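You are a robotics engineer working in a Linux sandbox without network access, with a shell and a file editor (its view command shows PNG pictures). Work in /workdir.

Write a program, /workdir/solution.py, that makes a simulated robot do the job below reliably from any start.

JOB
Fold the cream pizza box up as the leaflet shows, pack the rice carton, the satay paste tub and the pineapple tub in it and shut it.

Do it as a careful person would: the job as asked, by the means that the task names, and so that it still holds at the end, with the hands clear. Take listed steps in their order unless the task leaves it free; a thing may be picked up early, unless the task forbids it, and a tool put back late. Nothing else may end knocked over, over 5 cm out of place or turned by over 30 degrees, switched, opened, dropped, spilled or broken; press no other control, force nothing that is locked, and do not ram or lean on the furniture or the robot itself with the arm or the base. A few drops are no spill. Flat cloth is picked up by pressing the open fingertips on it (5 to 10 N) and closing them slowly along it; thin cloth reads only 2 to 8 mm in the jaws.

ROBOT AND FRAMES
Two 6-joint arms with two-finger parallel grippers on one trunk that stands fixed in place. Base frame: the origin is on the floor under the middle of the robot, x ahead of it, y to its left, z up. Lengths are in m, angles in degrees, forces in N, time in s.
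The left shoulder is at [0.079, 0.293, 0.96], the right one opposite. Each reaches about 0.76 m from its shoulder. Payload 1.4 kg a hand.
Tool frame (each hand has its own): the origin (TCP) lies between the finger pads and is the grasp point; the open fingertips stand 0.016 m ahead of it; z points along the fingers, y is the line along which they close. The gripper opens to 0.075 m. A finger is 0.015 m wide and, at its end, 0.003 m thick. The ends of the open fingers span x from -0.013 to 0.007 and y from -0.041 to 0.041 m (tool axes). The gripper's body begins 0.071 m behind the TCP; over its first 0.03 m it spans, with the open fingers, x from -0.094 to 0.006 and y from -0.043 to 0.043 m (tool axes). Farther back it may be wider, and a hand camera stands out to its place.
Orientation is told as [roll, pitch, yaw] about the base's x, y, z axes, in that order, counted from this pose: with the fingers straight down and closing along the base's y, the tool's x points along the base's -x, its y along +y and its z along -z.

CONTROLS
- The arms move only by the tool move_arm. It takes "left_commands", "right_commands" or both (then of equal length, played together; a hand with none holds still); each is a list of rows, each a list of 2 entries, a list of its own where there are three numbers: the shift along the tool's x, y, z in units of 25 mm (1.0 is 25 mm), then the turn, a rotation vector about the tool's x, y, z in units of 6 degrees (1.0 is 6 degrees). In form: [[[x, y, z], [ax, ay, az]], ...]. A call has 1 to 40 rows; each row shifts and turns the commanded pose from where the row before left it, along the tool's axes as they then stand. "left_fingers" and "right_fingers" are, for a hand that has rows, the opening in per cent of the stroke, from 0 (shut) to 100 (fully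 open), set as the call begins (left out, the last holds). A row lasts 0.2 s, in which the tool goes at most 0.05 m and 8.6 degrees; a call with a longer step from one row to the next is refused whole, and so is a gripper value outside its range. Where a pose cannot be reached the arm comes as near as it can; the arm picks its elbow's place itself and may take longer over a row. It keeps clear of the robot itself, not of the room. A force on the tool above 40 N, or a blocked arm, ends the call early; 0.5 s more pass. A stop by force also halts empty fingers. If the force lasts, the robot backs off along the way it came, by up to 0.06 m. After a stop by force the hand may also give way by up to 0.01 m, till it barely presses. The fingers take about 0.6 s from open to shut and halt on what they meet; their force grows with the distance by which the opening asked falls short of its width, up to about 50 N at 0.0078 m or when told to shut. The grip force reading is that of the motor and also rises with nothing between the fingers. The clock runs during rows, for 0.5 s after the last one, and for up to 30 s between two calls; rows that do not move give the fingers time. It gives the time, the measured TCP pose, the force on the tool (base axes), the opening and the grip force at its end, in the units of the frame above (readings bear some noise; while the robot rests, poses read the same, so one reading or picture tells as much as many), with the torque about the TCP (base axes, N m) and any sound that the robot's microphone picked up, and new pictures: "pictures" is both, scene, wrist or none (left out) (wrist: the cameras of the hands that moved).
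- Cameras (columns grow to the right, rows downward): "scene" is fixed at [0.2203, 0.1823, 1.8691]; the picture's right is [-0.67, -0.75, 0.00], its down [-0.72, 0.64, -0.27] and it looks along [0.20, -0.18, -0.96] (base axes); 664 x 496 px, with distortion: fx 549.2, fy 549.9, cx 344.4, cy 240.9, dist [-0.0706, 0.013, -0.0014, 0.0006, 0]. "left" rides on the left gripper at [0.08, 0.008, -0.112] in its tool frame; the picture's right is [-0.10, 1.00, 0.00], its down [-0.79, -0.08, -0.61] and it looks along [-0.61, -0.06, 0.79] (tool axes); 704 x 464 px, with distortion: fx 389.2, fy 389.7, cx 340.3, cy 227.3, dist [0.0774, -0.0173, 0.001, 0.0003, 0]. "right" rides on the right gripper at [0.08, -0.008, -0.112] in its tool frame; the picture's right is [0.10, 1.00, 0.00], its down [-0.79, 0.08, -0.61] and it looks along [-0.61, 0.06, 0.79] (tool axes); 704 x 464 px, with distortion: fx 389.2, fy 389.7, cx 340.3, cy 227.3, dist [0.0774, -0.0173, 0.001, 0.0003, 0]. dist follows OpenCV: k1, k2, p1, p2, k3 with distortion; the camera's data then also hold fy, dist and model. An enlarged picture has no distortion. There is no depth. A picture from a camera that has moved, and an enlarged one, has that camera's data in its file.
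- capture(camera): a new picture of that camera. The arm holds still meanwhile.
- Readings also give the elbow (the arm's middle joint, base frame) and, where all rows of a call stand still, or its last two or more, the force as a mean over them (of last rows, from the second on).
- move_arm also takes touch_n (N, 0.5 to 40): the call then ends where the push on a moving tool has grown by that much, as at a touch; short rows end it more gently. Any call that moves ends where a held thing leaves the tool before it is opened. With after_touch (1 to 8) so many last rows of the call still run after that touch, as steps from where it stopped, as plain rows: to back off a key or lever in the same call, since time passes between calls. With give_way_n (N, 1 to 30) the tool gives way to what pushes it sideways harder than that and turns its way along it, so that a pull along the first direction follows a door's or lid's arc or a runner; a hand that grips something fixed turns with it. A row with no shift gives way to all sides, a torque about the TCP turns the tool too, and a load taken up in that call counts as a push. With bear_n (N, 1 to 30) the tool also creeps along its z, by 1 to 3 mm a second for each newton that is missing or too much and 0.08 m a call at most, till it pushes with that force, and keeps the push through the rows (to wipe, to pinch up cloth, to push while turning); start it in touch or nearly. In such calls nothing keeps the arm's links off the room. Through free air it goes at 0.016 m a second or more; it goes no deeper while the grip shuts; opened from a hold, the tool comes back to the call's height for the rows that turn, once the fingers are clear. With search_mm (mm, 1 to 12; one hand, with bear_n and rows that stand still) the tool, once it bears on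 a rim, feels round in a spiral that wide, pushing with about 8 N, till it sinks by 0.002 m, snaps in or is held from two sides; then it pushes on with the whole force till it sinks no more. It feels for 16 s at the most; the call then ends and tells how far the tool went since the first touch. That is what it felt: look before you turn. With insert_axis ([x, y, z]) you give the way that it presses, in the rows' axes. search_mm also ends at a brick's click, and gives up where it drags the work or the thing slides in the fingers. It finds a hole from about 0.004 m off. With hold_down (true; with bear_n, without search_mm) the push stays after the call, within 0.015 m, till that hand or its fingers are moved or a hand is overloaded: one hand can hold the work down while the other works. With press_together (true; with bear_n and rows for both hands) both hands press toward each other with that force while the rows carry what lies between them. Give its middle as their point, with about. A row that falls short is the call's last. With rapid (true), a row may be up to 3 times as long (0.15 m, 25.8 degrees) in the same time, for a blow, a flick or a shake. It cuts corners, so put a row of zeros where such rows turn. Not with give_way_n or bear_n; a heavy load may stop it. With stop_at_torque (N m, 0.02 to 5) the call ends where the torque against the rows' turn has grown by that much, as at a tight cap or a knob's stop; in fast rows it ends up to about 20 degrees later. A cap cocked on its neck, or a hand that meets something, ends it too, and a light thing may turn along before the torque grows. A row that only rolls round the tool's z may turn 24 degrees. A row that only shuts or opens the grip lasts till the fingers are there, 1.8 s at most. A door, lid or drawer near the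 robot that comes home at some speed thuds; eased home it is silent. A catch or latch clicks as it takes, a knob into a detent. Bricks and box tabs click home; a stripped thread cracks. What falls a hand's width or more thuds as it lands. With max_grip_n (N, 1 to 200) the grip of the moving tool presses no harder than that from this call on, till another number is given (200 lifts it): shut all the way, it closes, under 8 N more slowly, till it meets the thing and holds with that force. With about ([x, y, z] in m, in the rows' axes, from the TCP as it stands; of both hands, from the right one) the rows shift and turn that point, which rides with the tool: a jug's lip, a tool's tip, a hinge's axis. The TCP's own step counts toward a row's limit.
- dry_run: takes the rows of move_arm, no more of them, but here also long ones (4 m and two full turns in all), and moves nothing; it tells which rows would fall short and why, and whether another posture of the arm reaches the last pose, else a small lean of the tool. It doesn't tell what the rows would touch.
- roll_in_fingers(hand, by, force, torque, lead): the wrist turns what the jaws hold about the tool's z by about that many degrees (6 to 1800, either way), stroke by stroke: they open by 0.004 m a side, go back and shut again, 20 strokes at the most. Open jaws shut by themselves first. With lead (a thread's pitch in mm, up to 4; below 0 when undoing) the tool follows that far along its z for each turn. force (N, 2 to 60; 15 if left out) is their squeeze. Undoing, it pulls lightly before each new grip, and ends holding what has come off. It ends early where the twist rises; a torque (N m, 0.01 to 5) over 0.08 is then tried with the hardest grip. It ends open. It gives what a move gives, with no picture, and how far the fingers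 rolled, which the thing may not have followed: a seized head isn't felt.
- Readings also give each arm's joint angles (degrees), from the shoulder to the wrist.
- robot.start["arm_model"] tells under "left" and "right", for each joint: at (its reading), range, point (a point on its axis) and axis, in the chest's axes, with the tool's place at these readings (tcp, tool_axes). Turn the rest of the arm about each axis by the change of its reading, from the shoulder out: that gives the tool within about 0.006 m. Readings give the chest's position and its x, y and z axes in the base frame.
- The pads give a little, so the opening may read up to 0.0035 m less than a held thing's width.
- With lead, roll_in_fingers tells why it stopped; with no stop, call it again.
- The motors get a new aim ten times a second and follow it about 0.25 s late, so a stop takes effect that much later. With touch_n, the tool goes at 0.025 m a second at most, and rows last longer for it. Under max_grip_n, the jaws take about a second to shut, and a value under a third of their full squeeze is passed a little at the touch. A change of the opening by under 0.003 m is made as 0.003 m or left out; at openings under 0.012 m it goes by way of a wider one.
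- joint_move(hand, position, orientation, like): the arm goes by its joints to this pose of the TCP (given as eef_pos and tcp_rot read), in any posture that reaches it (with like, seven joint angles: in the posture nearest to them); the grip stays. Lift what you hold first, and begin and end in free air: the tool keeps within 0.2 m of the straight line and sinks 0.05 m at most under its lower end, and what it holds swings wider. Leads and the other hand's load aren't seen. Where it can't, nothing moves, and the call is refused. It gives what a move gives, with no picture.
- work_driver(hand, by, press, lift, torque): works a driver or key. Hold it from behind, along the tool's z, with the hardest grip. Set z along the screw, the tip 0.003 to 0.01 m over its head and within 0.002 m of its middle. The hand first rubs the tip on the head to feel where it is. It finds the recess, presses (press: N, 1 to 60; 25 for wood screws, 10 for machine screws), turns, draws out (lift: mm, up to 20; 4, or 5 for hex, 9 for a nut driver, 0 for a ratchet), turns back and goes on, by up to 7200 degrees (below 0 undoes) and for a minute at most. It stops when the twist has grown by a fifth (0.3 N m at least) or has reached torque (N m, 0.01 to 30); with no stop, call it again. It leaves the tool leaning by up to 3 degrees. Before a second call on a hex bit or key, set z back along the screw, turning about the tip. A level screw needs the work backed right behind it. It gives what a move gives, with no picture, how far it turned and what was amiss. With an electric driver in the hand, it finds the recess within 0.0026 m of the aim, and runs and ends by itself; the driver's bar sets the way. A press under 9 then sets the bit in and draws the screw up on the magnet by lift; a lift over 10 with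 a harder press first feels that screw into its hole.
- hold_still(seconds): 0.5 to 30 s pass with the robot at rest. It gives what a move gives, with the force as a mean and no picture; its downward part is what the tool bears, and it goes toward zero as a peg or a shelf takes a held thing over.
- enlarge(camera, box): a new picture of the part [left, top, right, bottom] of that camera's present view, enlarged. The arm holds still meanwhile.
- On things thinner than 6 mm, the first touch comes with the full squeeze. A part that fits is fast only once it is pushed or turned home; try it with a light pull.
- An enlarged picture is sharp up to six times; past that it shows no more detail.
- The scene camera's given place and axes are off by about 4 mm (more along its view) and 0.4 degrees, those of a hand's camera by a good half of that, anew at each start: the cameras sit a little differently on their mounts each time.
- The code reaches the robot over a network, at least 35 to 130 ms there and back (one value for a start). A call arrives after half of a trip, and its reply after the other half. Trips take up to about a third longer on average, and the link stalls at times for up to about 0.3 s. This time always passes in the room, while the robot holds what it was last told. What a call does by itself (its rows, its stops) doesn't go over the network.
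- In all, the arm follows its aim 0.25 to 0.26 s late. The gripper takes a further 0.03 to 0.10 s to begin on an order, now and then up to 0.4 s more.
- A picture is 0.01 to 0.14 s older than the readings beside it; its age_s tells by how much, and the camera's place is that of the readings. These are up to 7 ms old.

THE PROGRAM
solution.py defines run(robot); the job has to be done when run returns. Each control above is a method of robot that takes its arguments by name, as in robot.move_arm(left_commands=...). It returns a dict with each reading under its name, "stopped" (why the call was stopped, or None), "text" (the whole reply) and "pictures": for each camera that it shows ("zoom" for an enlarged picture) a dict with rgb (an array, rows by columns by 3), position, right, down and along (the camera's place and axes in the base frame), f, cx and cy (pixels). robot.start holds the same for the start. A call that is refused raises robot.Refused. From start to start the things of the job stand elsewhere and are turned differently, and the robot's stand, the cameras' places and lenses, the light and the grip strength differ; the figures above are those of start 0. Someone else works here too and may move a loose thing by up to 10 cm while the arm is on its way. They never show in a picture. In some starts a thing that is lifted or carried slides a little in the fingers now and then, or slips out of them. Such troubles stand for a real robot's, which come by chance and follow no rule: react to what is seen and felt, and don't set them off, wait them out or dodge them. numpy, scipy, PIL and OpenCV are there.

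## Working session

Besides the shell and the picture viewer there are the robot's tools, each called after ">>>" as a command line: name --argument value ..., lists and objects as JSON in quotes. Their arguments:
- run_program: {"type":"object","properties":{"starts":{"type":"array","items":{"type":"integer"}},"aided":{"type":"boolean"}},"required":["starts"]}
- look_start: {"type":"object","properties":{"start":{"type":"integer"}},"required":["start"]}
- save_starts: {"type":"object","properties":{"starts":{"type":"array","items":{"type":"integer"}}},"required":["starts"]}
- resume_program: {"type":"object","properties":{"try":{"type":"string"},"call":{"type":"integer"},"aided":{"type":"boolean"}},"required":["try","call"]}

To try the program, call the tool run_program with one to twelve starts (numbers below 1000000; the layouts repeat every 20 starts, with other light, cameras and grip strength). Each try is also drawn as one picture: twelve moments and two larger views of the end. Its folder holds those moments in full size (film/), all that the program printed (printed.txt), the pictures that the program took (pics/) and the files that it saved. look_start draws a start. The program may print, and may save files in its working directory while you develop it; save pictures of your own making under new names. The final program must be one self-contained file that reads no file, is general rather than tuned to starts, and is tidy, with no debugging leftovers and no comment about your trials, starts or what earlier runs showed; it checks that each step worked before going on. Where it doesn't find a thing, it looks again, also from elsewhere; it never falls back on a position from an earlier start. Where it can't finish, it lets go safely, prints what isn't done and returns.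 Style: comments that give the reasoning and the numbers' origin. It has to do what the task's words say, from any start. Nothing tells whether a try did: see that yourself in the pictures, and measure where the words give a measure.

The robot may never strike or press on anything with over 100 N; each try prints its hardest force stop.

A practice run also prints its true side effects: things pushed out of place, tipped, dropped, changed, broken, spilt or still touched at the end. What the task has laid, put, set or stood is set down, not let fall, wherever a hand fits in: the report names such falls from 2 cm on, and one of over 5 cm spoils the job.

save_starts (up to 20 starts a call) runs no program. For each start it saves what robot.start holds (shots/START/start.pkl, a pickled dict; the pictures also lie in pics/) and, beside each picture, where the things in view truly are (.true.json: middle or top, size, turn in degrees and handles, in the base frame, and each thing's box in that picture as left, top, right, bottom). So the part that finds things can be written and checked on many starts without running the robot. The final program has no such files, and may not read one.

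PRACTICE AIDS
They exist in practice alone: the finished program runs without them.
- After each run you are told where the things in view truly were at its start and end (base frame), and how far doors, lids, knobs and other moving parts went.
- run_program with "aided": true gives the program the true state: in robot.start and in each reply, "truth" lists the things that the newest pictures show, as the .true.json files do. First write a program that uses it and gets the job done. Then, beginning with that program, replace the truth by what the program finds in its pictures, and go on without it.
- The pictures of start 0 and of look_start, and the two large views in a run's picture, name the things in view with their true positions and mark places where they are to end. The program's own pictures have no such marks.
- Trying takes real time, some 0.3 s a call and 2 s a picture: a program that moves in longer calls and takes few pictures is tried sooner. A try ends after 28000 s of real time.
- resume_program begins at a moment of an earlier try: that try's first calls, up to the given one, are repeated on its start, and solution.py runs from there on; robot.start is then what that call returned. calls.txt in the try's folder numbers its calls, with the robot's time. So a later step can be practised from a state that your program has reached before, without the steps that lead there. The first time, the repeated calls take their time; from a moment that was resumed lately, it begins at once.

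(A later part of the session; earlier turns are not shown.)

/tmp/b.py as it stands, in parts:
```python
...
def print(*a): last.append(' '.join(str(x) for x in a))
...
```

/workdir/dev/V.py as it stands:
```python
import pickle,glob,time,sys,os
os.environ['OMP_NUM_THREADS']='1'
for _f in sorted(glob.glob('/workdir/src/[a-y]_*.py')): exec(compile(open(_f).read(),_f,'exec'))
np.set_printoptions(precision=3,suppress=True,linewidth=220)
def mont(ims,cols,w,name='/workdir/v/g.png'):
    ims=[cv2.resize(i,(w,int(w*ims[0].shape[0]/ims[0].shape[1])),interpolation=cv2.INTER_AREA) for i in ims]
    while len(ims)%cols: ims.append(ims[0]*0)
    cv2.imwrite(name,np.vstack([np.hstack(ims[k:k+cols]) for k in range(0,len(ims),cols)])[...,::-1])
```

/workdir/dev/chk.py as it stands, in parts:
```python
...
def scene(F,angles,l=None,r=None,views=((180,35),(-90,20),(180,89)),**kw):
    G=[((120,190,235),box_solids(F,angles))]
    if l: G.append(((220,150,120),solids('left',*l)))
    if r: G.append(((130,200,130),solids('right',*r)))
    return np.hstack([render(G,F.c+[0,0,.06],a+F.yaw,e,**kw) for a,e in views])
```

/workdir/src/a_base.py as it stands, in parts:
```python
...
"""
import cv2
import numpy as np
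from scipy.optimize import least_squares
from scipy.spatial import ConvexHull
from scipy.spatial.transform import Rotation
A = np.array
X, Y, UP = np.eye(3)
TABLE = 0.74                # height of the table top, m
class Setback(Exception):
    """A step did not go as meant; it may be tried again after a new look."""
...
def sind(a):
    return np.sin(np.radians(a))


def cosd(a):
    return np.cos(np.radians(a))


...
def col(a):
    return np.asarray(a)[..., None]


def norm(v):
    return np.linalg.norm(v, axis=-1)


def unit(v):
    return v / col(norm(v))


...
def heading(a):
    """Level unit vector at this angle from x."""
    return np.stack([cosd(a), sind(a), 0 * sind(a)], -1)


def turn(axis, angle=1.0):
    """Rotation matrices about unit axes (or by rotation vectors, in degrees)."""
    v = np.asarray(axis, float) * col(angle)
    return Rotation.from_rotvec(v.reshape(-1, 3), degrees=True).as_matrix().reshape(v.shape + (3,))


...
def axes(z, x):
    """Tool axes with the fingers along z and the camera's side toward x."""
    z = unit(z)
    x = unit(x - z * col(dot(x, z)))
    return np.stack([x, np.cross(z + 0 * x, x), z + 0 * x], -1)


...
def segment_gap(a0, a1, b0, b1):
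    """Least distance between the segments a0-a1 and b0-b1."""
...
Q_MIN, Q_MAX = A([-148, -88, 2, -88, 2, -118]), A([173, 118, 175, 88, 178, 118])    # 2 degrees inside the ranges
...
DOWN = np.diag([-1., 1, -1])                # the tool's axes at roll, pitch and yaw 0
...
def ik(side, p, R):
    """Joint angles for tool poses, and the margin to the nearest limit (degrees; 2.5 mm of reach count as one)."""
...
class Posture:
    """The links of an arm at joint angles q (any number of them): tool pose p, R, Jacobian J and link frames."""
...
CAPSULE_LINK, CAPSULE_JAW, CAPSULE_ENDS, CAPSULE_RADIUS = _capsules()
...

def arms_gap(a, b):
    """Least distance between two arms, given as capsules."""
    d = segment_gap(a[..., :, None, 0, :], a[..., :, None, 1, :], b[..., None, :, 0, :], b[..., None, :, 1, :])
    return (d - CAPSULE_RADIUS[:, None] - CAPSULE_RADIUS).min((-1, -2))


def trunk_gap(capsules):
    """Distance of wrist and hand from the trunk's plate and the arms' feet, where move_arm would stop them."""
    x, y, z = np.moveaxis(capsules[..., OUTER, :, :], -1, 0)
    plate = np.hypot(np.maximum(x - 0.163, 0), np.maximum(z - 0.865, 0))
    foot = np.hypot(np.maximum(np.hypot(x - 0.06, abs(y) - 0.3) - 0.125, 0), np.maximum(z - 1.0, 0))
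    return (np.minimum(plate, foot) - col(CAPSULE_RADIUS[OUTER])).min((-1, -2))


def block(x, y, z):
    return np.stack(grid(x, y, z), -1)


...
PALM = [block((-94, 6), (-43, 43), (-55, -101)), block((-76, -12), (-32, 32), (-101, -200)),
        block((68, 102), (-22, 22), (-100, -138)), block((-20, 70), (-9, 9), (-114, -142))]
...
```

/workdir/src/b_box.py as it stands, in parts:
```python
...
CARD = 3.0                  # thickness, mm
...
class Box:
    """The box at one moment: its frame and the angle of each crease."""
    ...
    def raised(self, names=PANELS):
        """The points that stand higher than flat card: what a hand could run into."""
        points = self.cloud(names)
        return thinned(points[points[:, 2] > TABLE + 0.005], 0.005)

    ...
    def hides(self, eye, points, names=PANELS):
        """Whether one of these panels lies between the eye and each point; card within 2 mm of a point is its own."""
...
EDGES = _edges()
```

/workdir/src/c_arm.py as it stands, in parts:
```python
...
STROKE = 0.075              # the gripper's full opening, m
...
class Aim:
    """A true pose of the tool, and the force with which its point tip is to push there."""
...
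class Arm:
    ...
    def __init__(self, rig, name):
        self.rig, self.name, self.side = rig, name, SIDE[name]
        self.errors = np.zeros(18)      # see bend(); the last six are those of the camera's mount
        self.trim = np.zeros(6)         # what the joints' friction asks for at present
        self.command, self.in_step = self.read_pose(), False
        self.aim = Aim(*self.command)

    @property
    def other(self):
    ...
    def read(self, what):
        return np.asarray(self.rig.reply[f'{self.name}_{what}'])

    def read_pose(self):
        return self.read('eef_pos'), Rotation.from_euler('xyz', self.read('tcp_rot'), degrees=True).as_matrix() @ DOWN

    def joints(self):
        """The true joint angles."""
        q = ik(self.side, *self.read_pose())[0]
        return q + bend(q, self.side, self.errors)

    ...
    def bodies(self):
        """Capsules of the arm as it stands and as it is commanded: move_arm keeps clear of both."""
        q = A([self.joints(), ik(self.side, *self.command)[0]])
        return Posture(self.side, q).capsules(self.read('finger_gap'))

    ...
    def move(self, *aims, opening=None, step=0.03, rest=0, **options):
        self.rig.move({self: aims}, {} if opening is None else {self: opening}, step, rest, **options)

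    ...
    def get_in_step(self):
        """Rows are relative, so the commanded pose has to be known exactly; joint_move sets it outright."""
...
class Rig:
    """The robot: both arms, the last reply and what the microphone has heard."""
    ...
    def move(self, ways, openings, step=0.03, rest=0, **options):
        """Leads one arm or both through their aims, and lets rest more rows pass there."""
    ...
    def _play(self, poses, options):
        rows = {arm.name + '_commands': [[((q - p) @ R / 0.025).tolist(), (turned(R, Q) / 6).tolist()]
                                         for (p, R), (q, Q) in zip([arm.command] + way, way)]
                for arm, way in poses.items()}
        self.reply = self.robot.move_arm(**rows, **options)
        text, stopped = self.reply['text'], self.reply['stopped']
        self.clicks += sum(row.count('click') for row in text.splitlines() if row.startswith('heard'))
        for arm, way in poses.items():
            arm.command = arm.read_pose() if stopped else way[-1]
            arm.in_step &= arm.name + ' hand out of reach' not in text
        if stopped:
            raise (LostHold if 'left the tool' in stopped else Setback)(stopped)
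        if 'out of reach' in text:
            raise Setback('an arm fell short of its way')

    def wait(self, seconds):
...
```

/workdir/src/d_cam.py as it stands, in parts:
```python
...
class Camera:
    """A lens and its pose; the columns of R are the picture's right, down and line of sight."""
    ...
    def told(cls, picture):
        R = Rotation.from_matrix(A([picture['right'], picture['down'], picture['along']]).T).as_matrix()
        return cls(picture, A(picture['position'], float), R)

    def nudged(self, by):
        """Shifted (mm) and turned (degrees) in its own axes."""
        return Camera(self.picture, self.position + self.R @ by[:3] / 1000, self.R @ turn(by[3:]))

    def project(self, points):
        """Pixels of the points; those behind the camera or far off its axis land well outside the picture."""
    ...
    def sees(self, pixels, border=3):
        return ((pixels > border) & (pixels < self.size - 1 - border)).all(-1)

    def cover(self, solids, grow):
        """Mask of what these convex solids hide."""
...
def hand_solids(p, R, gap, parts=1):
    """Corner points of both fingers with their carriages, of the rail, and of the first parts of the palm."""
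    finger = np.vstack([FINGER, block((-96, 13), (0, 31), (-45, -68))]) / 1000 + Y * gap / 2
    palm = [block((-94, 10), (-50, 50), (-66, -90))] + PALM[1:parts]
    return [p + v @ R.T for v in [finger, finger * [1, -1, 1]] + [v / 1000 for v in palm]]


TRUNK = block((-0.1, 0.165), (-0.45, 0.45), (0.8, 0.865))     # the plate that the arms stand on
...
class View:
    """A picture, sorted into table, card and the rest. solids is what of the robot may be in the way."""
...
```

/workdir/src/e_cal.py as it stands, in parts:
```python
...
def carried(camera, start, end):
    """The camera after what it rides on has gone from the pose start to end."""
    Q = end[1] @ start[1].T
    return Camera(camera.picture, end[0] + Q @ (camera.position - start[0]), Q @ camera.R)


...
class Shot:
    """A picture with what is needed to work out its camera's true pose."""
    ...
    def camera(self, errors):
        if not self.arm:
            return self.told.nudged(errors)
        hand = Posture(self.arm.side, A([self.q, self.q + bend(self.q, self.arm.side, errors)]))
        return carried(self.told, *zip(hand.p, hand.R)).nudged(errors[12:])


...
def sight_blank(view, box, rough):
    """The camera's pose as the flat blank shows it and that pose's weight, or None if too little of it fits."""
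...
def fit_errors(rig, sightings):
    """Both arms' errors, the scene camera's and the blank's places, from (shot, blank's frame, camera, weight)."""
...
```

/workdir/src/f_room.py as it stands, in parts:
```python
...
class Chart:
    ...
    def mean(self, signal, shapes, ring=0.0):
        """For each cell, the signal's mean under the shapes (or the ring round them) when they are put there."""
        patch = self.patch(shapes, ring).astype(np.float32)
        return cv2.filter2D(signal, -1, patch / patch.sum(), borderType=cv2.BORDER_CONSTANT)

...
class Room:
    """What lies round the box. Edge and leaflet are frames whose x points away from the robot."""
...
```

```bash
cd /workdir; python3 - <<'E'
p='src/c_arm.py'; s=open(p).read()
s=s.replace('''        if 'out of reach' in text:
            raise Setback('an arm fell short of its way')
''','''        for way, angle in re.findall(r'short by ([\\d.]+) m and ([\\d.]+) degrees', text):
            if float(way) > 0.005 or float(angle) > 4:      # less than that is within the joints' give
                raise Setback('an arm fell short of its way')
''')
s=s.replace('''        self.aim = Aim(*self.command)

''','''        self.aim, self.busy = Aim(*self.command), False     # busy: it holds something and has to stay

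''')
open(p,'w').write(s)
p='src/a_base.py'; s=open(p).read()
s=s.replace('import cv2\n','import re\nfrom contextlib import contextmanager\n\nimport cv2\n').replace('from scipy.spatial import ConvexHull','from scipy.sparse.csgraph import dijkstra\nfrom scipy.spatial import ConvexHull, cKDTree')
s=s.replace('''def arms_gap(a, b):''','''_COUNTS = (norm(np.diff(CAPSULE_ENDS, axis=1)[:, 0]) / np.maximum(CAPSULE_RADIUS, 0.03)).astype(int) + 2
BEAD_CAPSULE, BEAD_SHARE = np.repeat(np.arange(len(_COUNTS)), _COUNTS), np.hstack([np.linspace(0, 1, n) for n in _COUNTS])
BEAD_RADIUS = CAPSULE_RADIUS[BEAD_CAPSULE]


def beads(capsules):
    """The capsules as rows of balls, for distances to things of any shape."""
    a, b = capsules[..., BEAD_CAPSULE, 0, :], capsules[..., BEAD_CAPSULE, 1, :]
    return a + (b - a) * col(BEAD_SHARE)


def arms_gap(a, b):''')
open(p,'w').write(s)
E
cat > src/g_route.py <<'E'


# ------------------------------------------------------------------------------------------ ways through the air

ROOMY = 0.03                # m kept from everything on a fast move: the arm trails and sags by a centimetre or two
PACE = A([6, 6, 7, 7.5, 7.5, 7.5])      # about how far each joint turns in a row, degrees
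NO_LOAD = np.zeros((0, 3))


class Space:
    """What one arm has to keep clear of, with its fingers at this opening and these points (tool frame) in them."""

    def __init__(self, arm, room, box, opening, load=NO_LOAD):
        self.arm, self.room, self.opening, self.load = arm, room, opening, load
        self.other = arm.other.bodies()
        self.card = cKDTree(box.raised() if box else NO_LOAD)

    def measure(self, q):
        """The clearance at each posture, and the beads that stand for the arm there."""
        posture = Posture(self.arm.side, q)
        capsules = posture.capsules(self.opening)
        points = np.concatenate([beads(capsules), posture.p[:, None] + self.load @ np.swapaxes(posture.R, 1, 2)], 1)
        gap = np.min([self.room.gap(points), points[..., 2] - TABLE - CARD / 1000,
                      self.card.query(points, distance_upper_bound=0.1)[0]], 0)
        gap = (gap - np.r_[BEAD_RADIUS, np.zeros(len(self.load))]).min(1)
        sound = abs(ik(self.arm.side, posture.p, posture.R)[0] - q).max(1) < 1      # not folded back over the shoulder
        return np.min([gap, arms_gap(capsules[:, None], self.other).min(1), trunk_gap(capsules) + ROOMY / 2,
                       np.where(sound, 1, -1)], 0), points

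    def route(self, start, goal, rng):
        """Corners of the quickest clear way in joint space, or None. Near its ends it may be as tight as they are."""
        ends = A([start, goal])
        end_gaps, end_points = self.measure(ends)

        def clear(q):
            gap, points = self.measure(q)
            away = norm(points[:, None] - end_points).max(-1)
            return gap > np.minimum((end_gaps - 0.003 + 0.2 * away).min(1), ROOMY)

        at = Posture(self.arm.side, ends)
        near = [at.p + UP * up - at.R[..., 2] * back for up, back in ((0.05, 0), (0.11, 0), (0, 0.06), (0.05, 0.06))]
        near, margin = ik(self.arm.side, np.vstack(near), np.tile(at.R, (4, 1, 1)))
        spread = rng.normal(size=(150, 6)) * [25, 20, 25, 25, 20, 30] * rng.random((150, 1)) * 1.5
        loose = np.clip(start + (goal - start) * rng.random((150, 1)) + [0, -8, -4, 8, 0, 0] + spread, Q_MIN, Q_MAX)
        loose = loose[Posture(self.arm.side, loose).R[:, 2, 2] < (-0.7 if len(self.load) else -0.2)]
        nodes = np.vstack([near[margin > 0], loose])
        nodes = np.vstack([ends, nodes[clear(nodes)][:45]])
        cost, checked = (abs(nodes[:, None] - nodes) / PACE).max(-1) + 1.5, set()
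        for _ in range(250):
            total, before = dijkstra(cost, indices=1, return_predecessors=True)
            if np.isinf(total[0]):
                break
            path = [0]
            while path[-1] != 1:
                path.append(before[path[-1]])
            for i, j in zip(path, path[1:]):
                if (i, j) not in checked and not clear(np.linspace(nodes[i], nodes[j], int(cost[i, j] * 2.5))).all():
                    cost[i, j] = cost[j, i] = np.inf
                    break
                checked.add((i, j))
            else:
                return nodes[path]
        return None


def paced(side, corners):
    """Aims along these corners, each a little less than a row's limit (50 mm, 8.6 degrees) from the last."""
    aims = []
    for a, b in zip(corners, corners[1:]):
        fine = Posture(side, np.linspace(a, b, 60))
        swing = np.degrees(Rotation.from_matrix(np.swapaxes(fine.R[:-1], 1, 2) @ fine.R[1:]).magnitude())
        rows = np.r_[0, np.maximum(norm(np.diff(fine.p, axis=0)) / 0.044, swing / 7.8).cumsum()]
        share = np.interp(np.linspace(0, rows[-1], int(rows[-1]) + 2)[1:], rows, np.linspace(0, 1, 60))
        taken = Posture(side, a + (b - a) * col(share))
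        aims += map(Aim, taken.p, taken.R)
    return aims


def rest_aim(arm):
    """High and out to its own side: clear of the other arm and of the scene camera's view."""
    return Aim(A([0.25, 0.43 * arm.side, 1.0]), turn(UP, 35 * arm.side) @ DOWN)
E
cat > src/h_bench.py <<'E'


# ------------------------------------------------------------------------------------------ moving and looking

class Bench:
    """The robot with all that it knows: the room, the box and its own errors."""

    def __init__(self, robot):
        self.rig, self.room, self.box = Rig(robot), Room(), None
        self.left, self.right = self.arms = self.rig.arms
        self.rng = np.random.default_rng(0)
        self.scene, self.scene_errors = Camera.told(robot.start['pictures']['scene']), np.zeros(6)
        self.tints, self.sightings = {}, []
        self.mounts = {arm: carried(Camera.told(robot.start['pictures'][arm.name]), arm.read_pose(),
                                    (np.zeros(3), np.eye(3))) for arm in self.arms}
        self.fingers = {arm: mount.cover(hand_solids(np.zeros(3), np.eye(3), STROKE), 10)
                        for arm, mount in self.mounts.items()}

    def go(self, arm, aim, opening, load=NO_LOAD):
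        """Takes an arm through the air to an aim; the other, if idle and in the way, goes to rest first."""
        if not arm.in_step:
            arm.get_in_step()
        goal, other = ik(arm.side, aim.p, aim.R)[0], arm.other
        for last_try in (other.busy, True):
            space = Space(arm, self.room, self.box, opening, load)
            free = last_try or arms_gap(Posture(arm.side, goal).capsules(opening), space.other).min() > ROOMY
            corners = space.route(np.clip(arm.joints(), Q_MIN, Q_MAX), goal, self.rng) if free else None
            if corners is not None:
                break
            if last_try:
                raise Setback(f'no clear way for the {arm.name} arm')
            with self.staying(arm):
                self.go(other, rest_aim(other), float(other.read('finger_gap')))
        arm.trim = np.zeros(6)
        arm.move(*paced(arm.side, corners)[:-1], aim, opening=None if len(load) else opening, step=0.049)

    @staticmethod
    @contextmanager
    def staying(arm):
        was, arm.busy = arm.busy, True
        try:
            yield
        finally:
            arm.busy = was

    def take(self, arm=None, of=None):
        """A picture from an arm's camera, or from the scene camera, enlarged to the points of."""
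        name, robot = arm.name if arm else 'scene', self.rig.robot
        if of is None:
            picture = robot.capture(camera=name)['pictures'][name]
        else:
            pixels, size = self.scene.nudged(self.scene_errors).project(of), self.scene.size
            half = size * min(((np.ptp(pixels, axis=0) + 40) / size).max(), 1) / 2
            middle = np.clip((pixels.min(0) + pixels.max(0)) / 2, half, size - half)
            part = np.r_[middle - half, middle + half].astype(int).tolist()
            picture = robot.enlarge(camera=name, box=part)['pictures']['zoom']
        shot, solids = Shot(picture, arm), [TRUNK]
        for each in self.arms:
            posture, gap = Posture(each.side, each.joints()), each.read('finger_gap')
            solids += hand_solids(posture.p, posture.R, gap, 1 if each is arm else len(PALM))
            solids += [(ends[:, None] + radius * block(*[(-1, 1)] * 3)).reshape(-1, 3) for ends, radius, link in
                       zip(posture.capsules(gap), CAPSULE_RADIUS, CAPSULE_LINK) if link != 3 and each is not arm]
        view = View(shot.camera(arm.errors if arm else self.scene_errors), solids, self.tints.get(name))
        view.shot, self.tints[name] = shot, view.tint
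        return view

    def viewpoints(self, arm, points, reach=(0.2, 0.4), height=0.0):
        """Clear postures from which the arm's camera sees the points; how well (to 1); where the camera then is."""
        a, b, c, d, e, f = self.rng.random((6, 2500))
        mount, steep = self.mounts[arm], col(35 + 53 * a)
        sight = heading(360 * b) * cosd(steep) - UP * sind(steep)
        eye = points.mean(0) - sight * col(np.interp(c, (0, 1), reach))
        # The fingers hide the picture's lower part, so the middle of the points is put above that of the picture.
        R = axes(sight, heading(360 * d)) @ turn(np.c_[-22 * e, 30 * f - 15, 0 * e]) @ mount.R.T
        p = eye - R @ mount.position
        q, margin = ik(arm.side, p, R)
        keep = (margin > 8) & (p[:, 2] > TABLE + height) & (R[:, 2, 2] < -0.3)
        p, R, q, eye = p[keep], R[keep], q[keep], eye[keep]
        keep = Space(arm, self.room, self.box, STROKE).measure(q)[0] > ROOMY + 0.005
        p, R, q, eye = p[keep], R[keep], q[keep], eye[keep]
        points = points[::len(points) // 60 + 1]
        pixels, rays = mount.project((points - p[:, None]) @ R), points - eye[:, None]
        column, row = np.moveaxis(np.clip(pixels.astype(int), 0, mount.size - 1), -1, 0)
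        seen = mount.sees(pixels, 15) & ~self.fingers[arm][row, column] & (unit(rays)[..., 2] < -0.4)
        if self.box:
            seen &= ~self.box.hides(eye[:, None], points + 0 * rays)
        return q, (seen * np.minimum(0.28 / norm(rays), 1)).mean(1), eye

    def visit(self, arm, q):
        posture = Posture(arm.side, q)
        self.go(arm, Aim(posture.p, posture.R), STROKE)
        return self.take(arm)

    def glance(self, arm, points, unlike=(), **options):
        """A picture of the points from a good place close by, not in the scene camera's way nor like these views."""
        q, worth, eye = self.viewpoints(arm, points, **options)
        if not len(q):
            return self.take(arm)
        middle, arm_beads = points.mean(0), beads(Posture(arm.side, q).capsules(STROKE))
        in_the_way = segment_gap(arm_beads, arm_beads, middle, self.scene.position).min(1)
        worth = worth - 0.008 * (abs(q - arm.joints()) / PACE).max(1) - 1.5 * np.maximum(0.14 - in_the_way, 0)
        for view in unlike:
            worth -= 0.5 * np.maximum(1 - norm(unit(eye - middle) - unit(view.camera.position - middle)) / 0.7, 0)
        return self.visit(arm, q[worth.argmax()])

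    def tour(self, arm, points, count):
        """Pictures of the points from postures as unlike each other as may be."""
        q, worth, _ = self.viewpoints(arm, points, (0.22, 0.5), 0.11)
        good = np.argsort(-worth)[:max(30, (worth > 0.6 * worth.max(initial=0)).sum())]
        chosen = list(good[:1])
        while 0 < len(chosen) < count:
            unlike = norm((q[good, None] - q[chosen]) / [30, 30, 30, 30, 25, 70]).min(1)
            chosen.append(good[np.argmax(unlike * worth[good])])
        views = []
        while chosen:
            chosen.sort(key=lambda k: -(abs(q[k] - arm.joints()) / PACE).max())
            views.append(self.visit(arm, q[chosen.pop()]))
        return views

    def calibrate(self, count, rough):
        """Both arms tour the flat blank; the errors are then fitted to these and all earlier sightings of it."""
        rim = np.vstack([self.box.at(name, flat[~crease]) for name, (flat, _, crease) in EDGES.items()])
        views = []
        for arm in self.arms:
            self.go(arm.other, rest_aim(arm.other), STROKE)
            views += [self.take(of=rim)] if arm is self.left else []
            views += self.tour(arm, rim, count)
        earlier = self.sightings
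        for first in (rough, False):
            found = [(view.shot, self.box.frame, sight_blank(view, self.box, first)) for view in views]
            self.sightings = earlier + [(shot, frame, *sight) for shot, frame, sight in found if sight]
            errors, frames = fit_errors(self.rig, self.sightings)
            self.left.errors, self.right.errors, self.scene_errors = errors[self.left], errors[self.right], errors[None]
            if len(self.sightings) > len(earlier):
                self.box = Box(frames[-1])
            for view in views:
                view.camera = view.shot.camera(errors[view.shot.arm])
        return views
E
python3 -c "exec(open('/workdir/dev/V.py').read()); print(len(BEAD_RADIUS))"
```

```text
104
```

```bash
cd /workdir; for f in $(grep -l "relax\|pinchrel" runs/*/log.txt); do echo "== $f"; grep -h "PLAN\|## roll[4-9] \|## roll1[01]\|pinch\|relax\|heard\|click" $f | grep -v "^ *left\|^ *right" | sed 's/side-=.*box/box/; s/box \[.*//' | awk '{k=$2; if(k!=p && NR>1) print l; l=$0; p=k} END{print l}' | cut -c1-110 | tail -24; done 2>/dev/null | tail -110; cat dev/e21.py dev/e22.py dev/e27.py dev/e28.py dev/e29.py
```

```text
== runs/043_start14/log.txt
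PLAN right [0. 0. 0. 1. 0.] cost 1.0 m 30 off 33 | hold left [  0.  45.  15. 135. 180.] cost 1.8 m 66 off 42 |
  ## roll4 t 603.2 front=0.2 top=-0.2 inner=-0.0 
  ## roll5 t 605.2 front=0.2 top=-0.2 inner=-0.0 
  ## roll6 t 607.2 front=0.2 top=-0.2 inner=-0.0 
  ## roll7 t 608.2 front=0.2 top=-0.2 inner=-0.0 
  ## roll8 t 610.0 front=0.2 top=-0.2 inner=-0.0 
  ## roll9 t 611.9 front=0.2 top=-0.2 inner=-0.0 
  ## pinch0 t 613.5 front=0.2 top=-0.2 inner=-0.0 
  ## pinch1 t 615.0 front=0.2 top=-0.2 inner=-0.0 
  ## pinch2 t 616.6 front=0.2 top=-0.2 inner=-0.0 
  ## pinch3 t 618.2 front=0.2 top=-0.2 inner=-0.0 
  ## pinchrel t 621.0 front=0.2 top=-0.2 inner=-0.0 
== runs/045_start14/log.txt
PLAN right [0. 0. 0. 1. 0.] cost 1.0 m 30 off 33 | hold left [  0.  45.  15. 135. 180.] cost 1.8 m 66 off 42 |
  ## roll4 t 570.0 front=92.6 top=40.6 inner=13.0 
  ## roll5 t 572.0 front=91.8 top=65.4 inner=13.0 
  ## roll6 t 574.0 front=90.8 top=93.7 inner=19.4 
  ## roll7 t 575.9 front=90.7 top=98.5 inner=39.7 
  ## roll8 t 577.7 front=90.5 top=98.1 inner=49.8 
  ## roll9 t 579.5 front=90.1 top=97.8 inner=50.1 
  ## pinch0 t 582.7 front=88.6 top=97.3 inner=60.7 
  ## pinch1 t 586.3 front=88.7 top=77.4 inner=90.9 
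  ## pinch2 t 587.9 front=89.3 top=72.2 inner=99.8 
  ## pinch3 t 589.5 front=89.9 top=71.7 inner=108.4 
  ## pinchrel t 592.5 front=52.8 top=55.1 inner=57.2 
== runs/047_start14/log.txt
PLAN right [  0. -25.   0.   1. -55.] cost 3.1 m 8 off 41 | hold left [-35.  20.  15.  90. 180.] cost 1.7 m 60
  ## roll4 t 570.4 front=93.6 top=44.1 inner=13.0 
  ## roll5 t 572.4 front=92.3 top=66.1 inner=13.1 
  ## roll6 t 574.5 front=91.3 top=86.5 inner=14.0 
  ## roll7 t 576.3 front=91.3 top=86.7 inner=14.2 
  ## roll8 t 578.2 front=91.2 top=86.7 inner=14.6 
  ## roll9 t 580.0 front=91.2 top=86.7 inner=15.3 
  ## pinch0 t 582.1 front=91.2 top=81.8 inner=24.9 
  ## relax17 t 584.9 front=91.1 top=85.2 inner=19.5 
  ## relax0 t 587.1 front=90.9 top=88.7 inner=8.6 
  ## relax12 t 589.2 front=85.4 top=88.6 inner=8.6 
  ## relax15 t 591.2 front=79.1 top=94.3 inner=9.9 
  ## relax18 t 593.2 front=77.6 top=95.0 inner=10.1 
  ## relax22 t 595.2 front=77.0 top=94.8 inner=10.7 
  ## relax28 t 597.6 front=76.7 top=88.6 inner=22.1 
  ## pinchrel t 600.8 front=66.4 top=62.5 inner=10.9 
== runs/048_start14/log.txt
PLAN right [  0. -25.   0.   1. -55.] cost 3.1 m 8 off 41 | hold left [-35.  20.  15.  90. 180.] cost 1.7 m 60
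  ## roll4 t 569.5 front=93.0 top=46.4 inner=13.0 
  ## roll5 t 571.4 front=92.8 top=59.5 inner=12.7 
  ## roll6 t 572.6 front=91.3 top=63.3 inner=12.2 
  ## roll7 t 574.6 front=91.1 top=87.0 inner=11.9 
  ## roll8 t 576.6 front=91.0 top=91.5 inner=14.1 
  ## roll9 t 578.5 front=91.0 top=91.7 inner=14.9 
  ## roll10 t 580.3 front=90.9 top=91.9 inner=15.7 
  ## roll11 t 582.1 front=90.9 top=91.9 inner=18.3 
  ## pinch0 t 583.7 front=90.6 top=98.8 inner=55.8 
  ## relax17 t 586.5 front=90.2 top=98.4 inner=57.1 
  ## relax0 t 588.7 front=89.2 top=97.5 inner=59.7 
  ## relax12 t 590.6 front=88.8 top=97.6 inner=60.1 
  ## relax15 t 592.7 front=88.6 top=97.8 inner=60.2 
  ## relax18 t 594.7 front=88.6 top=97.6 inner=60.4 
  ## relax22 t 596.7 front=88.6 top=95.7 inner=63.1 
  ## relax28 t 598.7 front=88.6 top=95.0 inner=64.0 
  ## pinchrel t 601.9 front=53.1 top=57.0 inner=35.6 
== runs/049_start14/log.txt
PLAN right [  0. -25.   0.   1. -55.] cost 3.1 m 8 off 41 | hold left [-35.  20.  15.  90. 180.] cost 1.7 m 60
  ## roll4 t 570.2 front=93.2 top=46.4 inner=12.8 
  ## roll5 t 572.1 front=93.0 top=59.6 inner=12.8 
  ## roll6 t 573.3 front=91.8 top=64.2 inner=11.9 
  ## roll7 t 575.4 front=89.5 top=94.0 inner=12.3 
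  ## roll8 t 577.2 front=89.6 top=94.3 inner=13.2 
  ## roll9 t 579.0 front=89.6 top=94.5 inner=16.0 
  ## roll10 t 580.9 front=89.9 top=98.3 inner=30.3 
  ## roll11 t 582.7 front=90.0 top=97.0 inner=46.4 
  ## pinch0 t 584.3 front=90.0 top=97.5 inner=58.6 
  ## pinch1 t 587.3 front=89.9 top=72.2 inner=108.0 
  ## relax10_30 t 590.3 front=89.9 top=72.4 inner=107.8 
  ## relax22_30 t 593.5 front=89.9 top=72.7 inner=107.6 
  ## relax22_18 t 595.5 front=89.7 top=76.9 inner=103.5 
   >> heard: click, click
  ## relax22_13 t 597.5 front=89.6 top=80.3 inner=100.2 
  ## relax22_10 t 599.5 front=89.6 top=80.3 inner=100.1 
  ## relax22_7 t 601.5 front=89.6 top=81.5 inner=99.0 
  ## relax22_4 t 603.5 front=89.6 top=82.0 inner=98.5 
  ## pinchrel t 606.7 front=89.3 top=89.2 inner=89.9 
== runs/050_start14/log.txt
PLAN right [  0.   0.   0.   1. -10.] cost 1.1 m 31 off 32 | hold left [  0.  45.  15. 135. 180.] cost 1.8 m 6
  ## roll4 t 569.0 front=92.6 top=34.1 inner=13.3 
  ## roll5 t 570.8 front=92.4 top=59.6 inner=13.0 
  ## roll6 t 572.9 front=86.3 top=66.3 inner=11.6 
  ## roll7 t 574.7 front=88.9 top=86.7 inner=11.7 
  ## roll8 t 575.7 front=90.8 top=97.4 inner=16.0 
  ## roll9 t 577.5 front=90.7 top=98.8 inner=34.6 
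  ## roll10 t 579.3 front=90.6 top=98.6 inner=38.1 
  ## roll11 t 581.1 front=90.6 top=98.6 inner=43.2 
  ## pinch0 t 589.4 front=89.9 top=97.9 inner=58.1 
  ## pinch1 t 592.5 front=89.8 top=73.1 inner=107.2 
  ## relax0_18 t 594.5 front=89.8 top=73.3 inner=106.9 
  ## relax0_13 t 596.4 front=89.8 top=73.3 inner=106.9 
  ## relax0_10 t 598.4 front=89.8 top=73.3 inner=106.9 
  ## relax0_7 t 600.4 front=89.8 top=73.5 inner=106.7 
  ## relax12_30 t 603.6 front=90.0 top=74.2 inner=106.1 
  ## relax14_18 t 605.8 front=89.9 top=74.7 inner=105.6 
  ## relax14_13 t 607.8 front=89.8 top=78.5 inner=101.9 
  ## relax14_10 t 609.8 front=89.7 top=79.3 inner=101.1 
   >> heard: click, click
  ## relax14_7 t 611.8 front=89.6 top=81.1 inner=99.4 
  ## relax14_4 t 613.8 front=89.6 top=81.1 inner=99.4 
  ## pinchrel t 616.8 front=89.4 top=80.9 inner=98.1 
def run(robot):
    b=resumed(robot)
    F,st=look(b); st={'side-':15,'side+':12.6}; overfold_side(b,F,st,1,st['side+'])
    F,_=look(b); st['side+']=b.T['right side']['now']; overfold_side(b,F,st,-1,st['side-']); look(b)
def run(robot):
    b=resumed(robot); st={'side-':89.4,'side+':82.4,'fear-':-31.4,'bear-':-31.5}
    for n in ('fear+','fear-','bear+','bear-'):
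        F,_=look(b); fold_ear(b,F,st,n)
    look(b)
def run(robot):
    b=again(robot); F,st=look(b); st={'back':30.3,'lid':11.5,'wing+':81.4}
    twist(b,F,st,'wing+',168,30,d=29,k0=133); park(b,'left'); F,s=look(b); st['wing+']=s['wing+']
    twist(b,F,st,'wing+',180,38,d=29,k0=133); park(b,'left'); F,s=look(b)
def both(b,tag=''):
    b.snap('right'); return look(b,tag)
def run(robot):
    b=again(robot); F,st=both(b)
    drive_flap(b,F,[S(30,11,1),S(82,20,-15),S(25,75,-15),S(38,34,0)],0,'shape'); park(b,'left'); F,st=both(b); b.zoom(F.P(0,60,0),.25,'zup')
    carry(b,F,Frame((.40,.04),50)); F,st=both(b)
    twist(b,F,st,'wing+',168,30,d=29,k0=133); park(b,'left'); F,st=both(b)
    twist(b,F,st,'wing-',168,30,d=29,k0=133); park(b,'left'); F,st=both(b); b.zoom(F.P(0,60,0),.25,'zwings')
    carry(b,F,Frame((.385,.05),0)); F,st=both(b)
    drive_flap(b,F,[S(st['back'],st['lid'],st['flap']),S(15,12,50),S(8,8,132),S(25,22,70)],0,'flap'); park(b,'left'); F,st=both(b); b.zoom(F.P(0,60,0),.25,'zend')
def run(robot):
    b=again(robot); F,st=look(b); p,R=front_grip(F); b.move('right',(p,R)); b.move('right',(p,R),40,hold=2); b.move('right',(p+UP*.06,R)); park(b,'right'); F,st=look(b)
    y=b.T['rice carton']['yaw']
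    pack(b,F,'rice carton',(0,38),(y,y+180)); F,st=look(b)
    pack(b,F,'pineapple tub',(34,-32),range(0,360,15)); F,st=look(b)
    pack(b,F,'satay paste tub',(-34,-32),range(0,360,15)); park(b,'right'); F,st=look(b); b.zoom(F.P(0,60,0),.2,'zpacked')
    shut(b,F,{'back':12.6,'lid':28.5}); look(b); b.zoom(F.P(0,0,0),.15,'zend')
```

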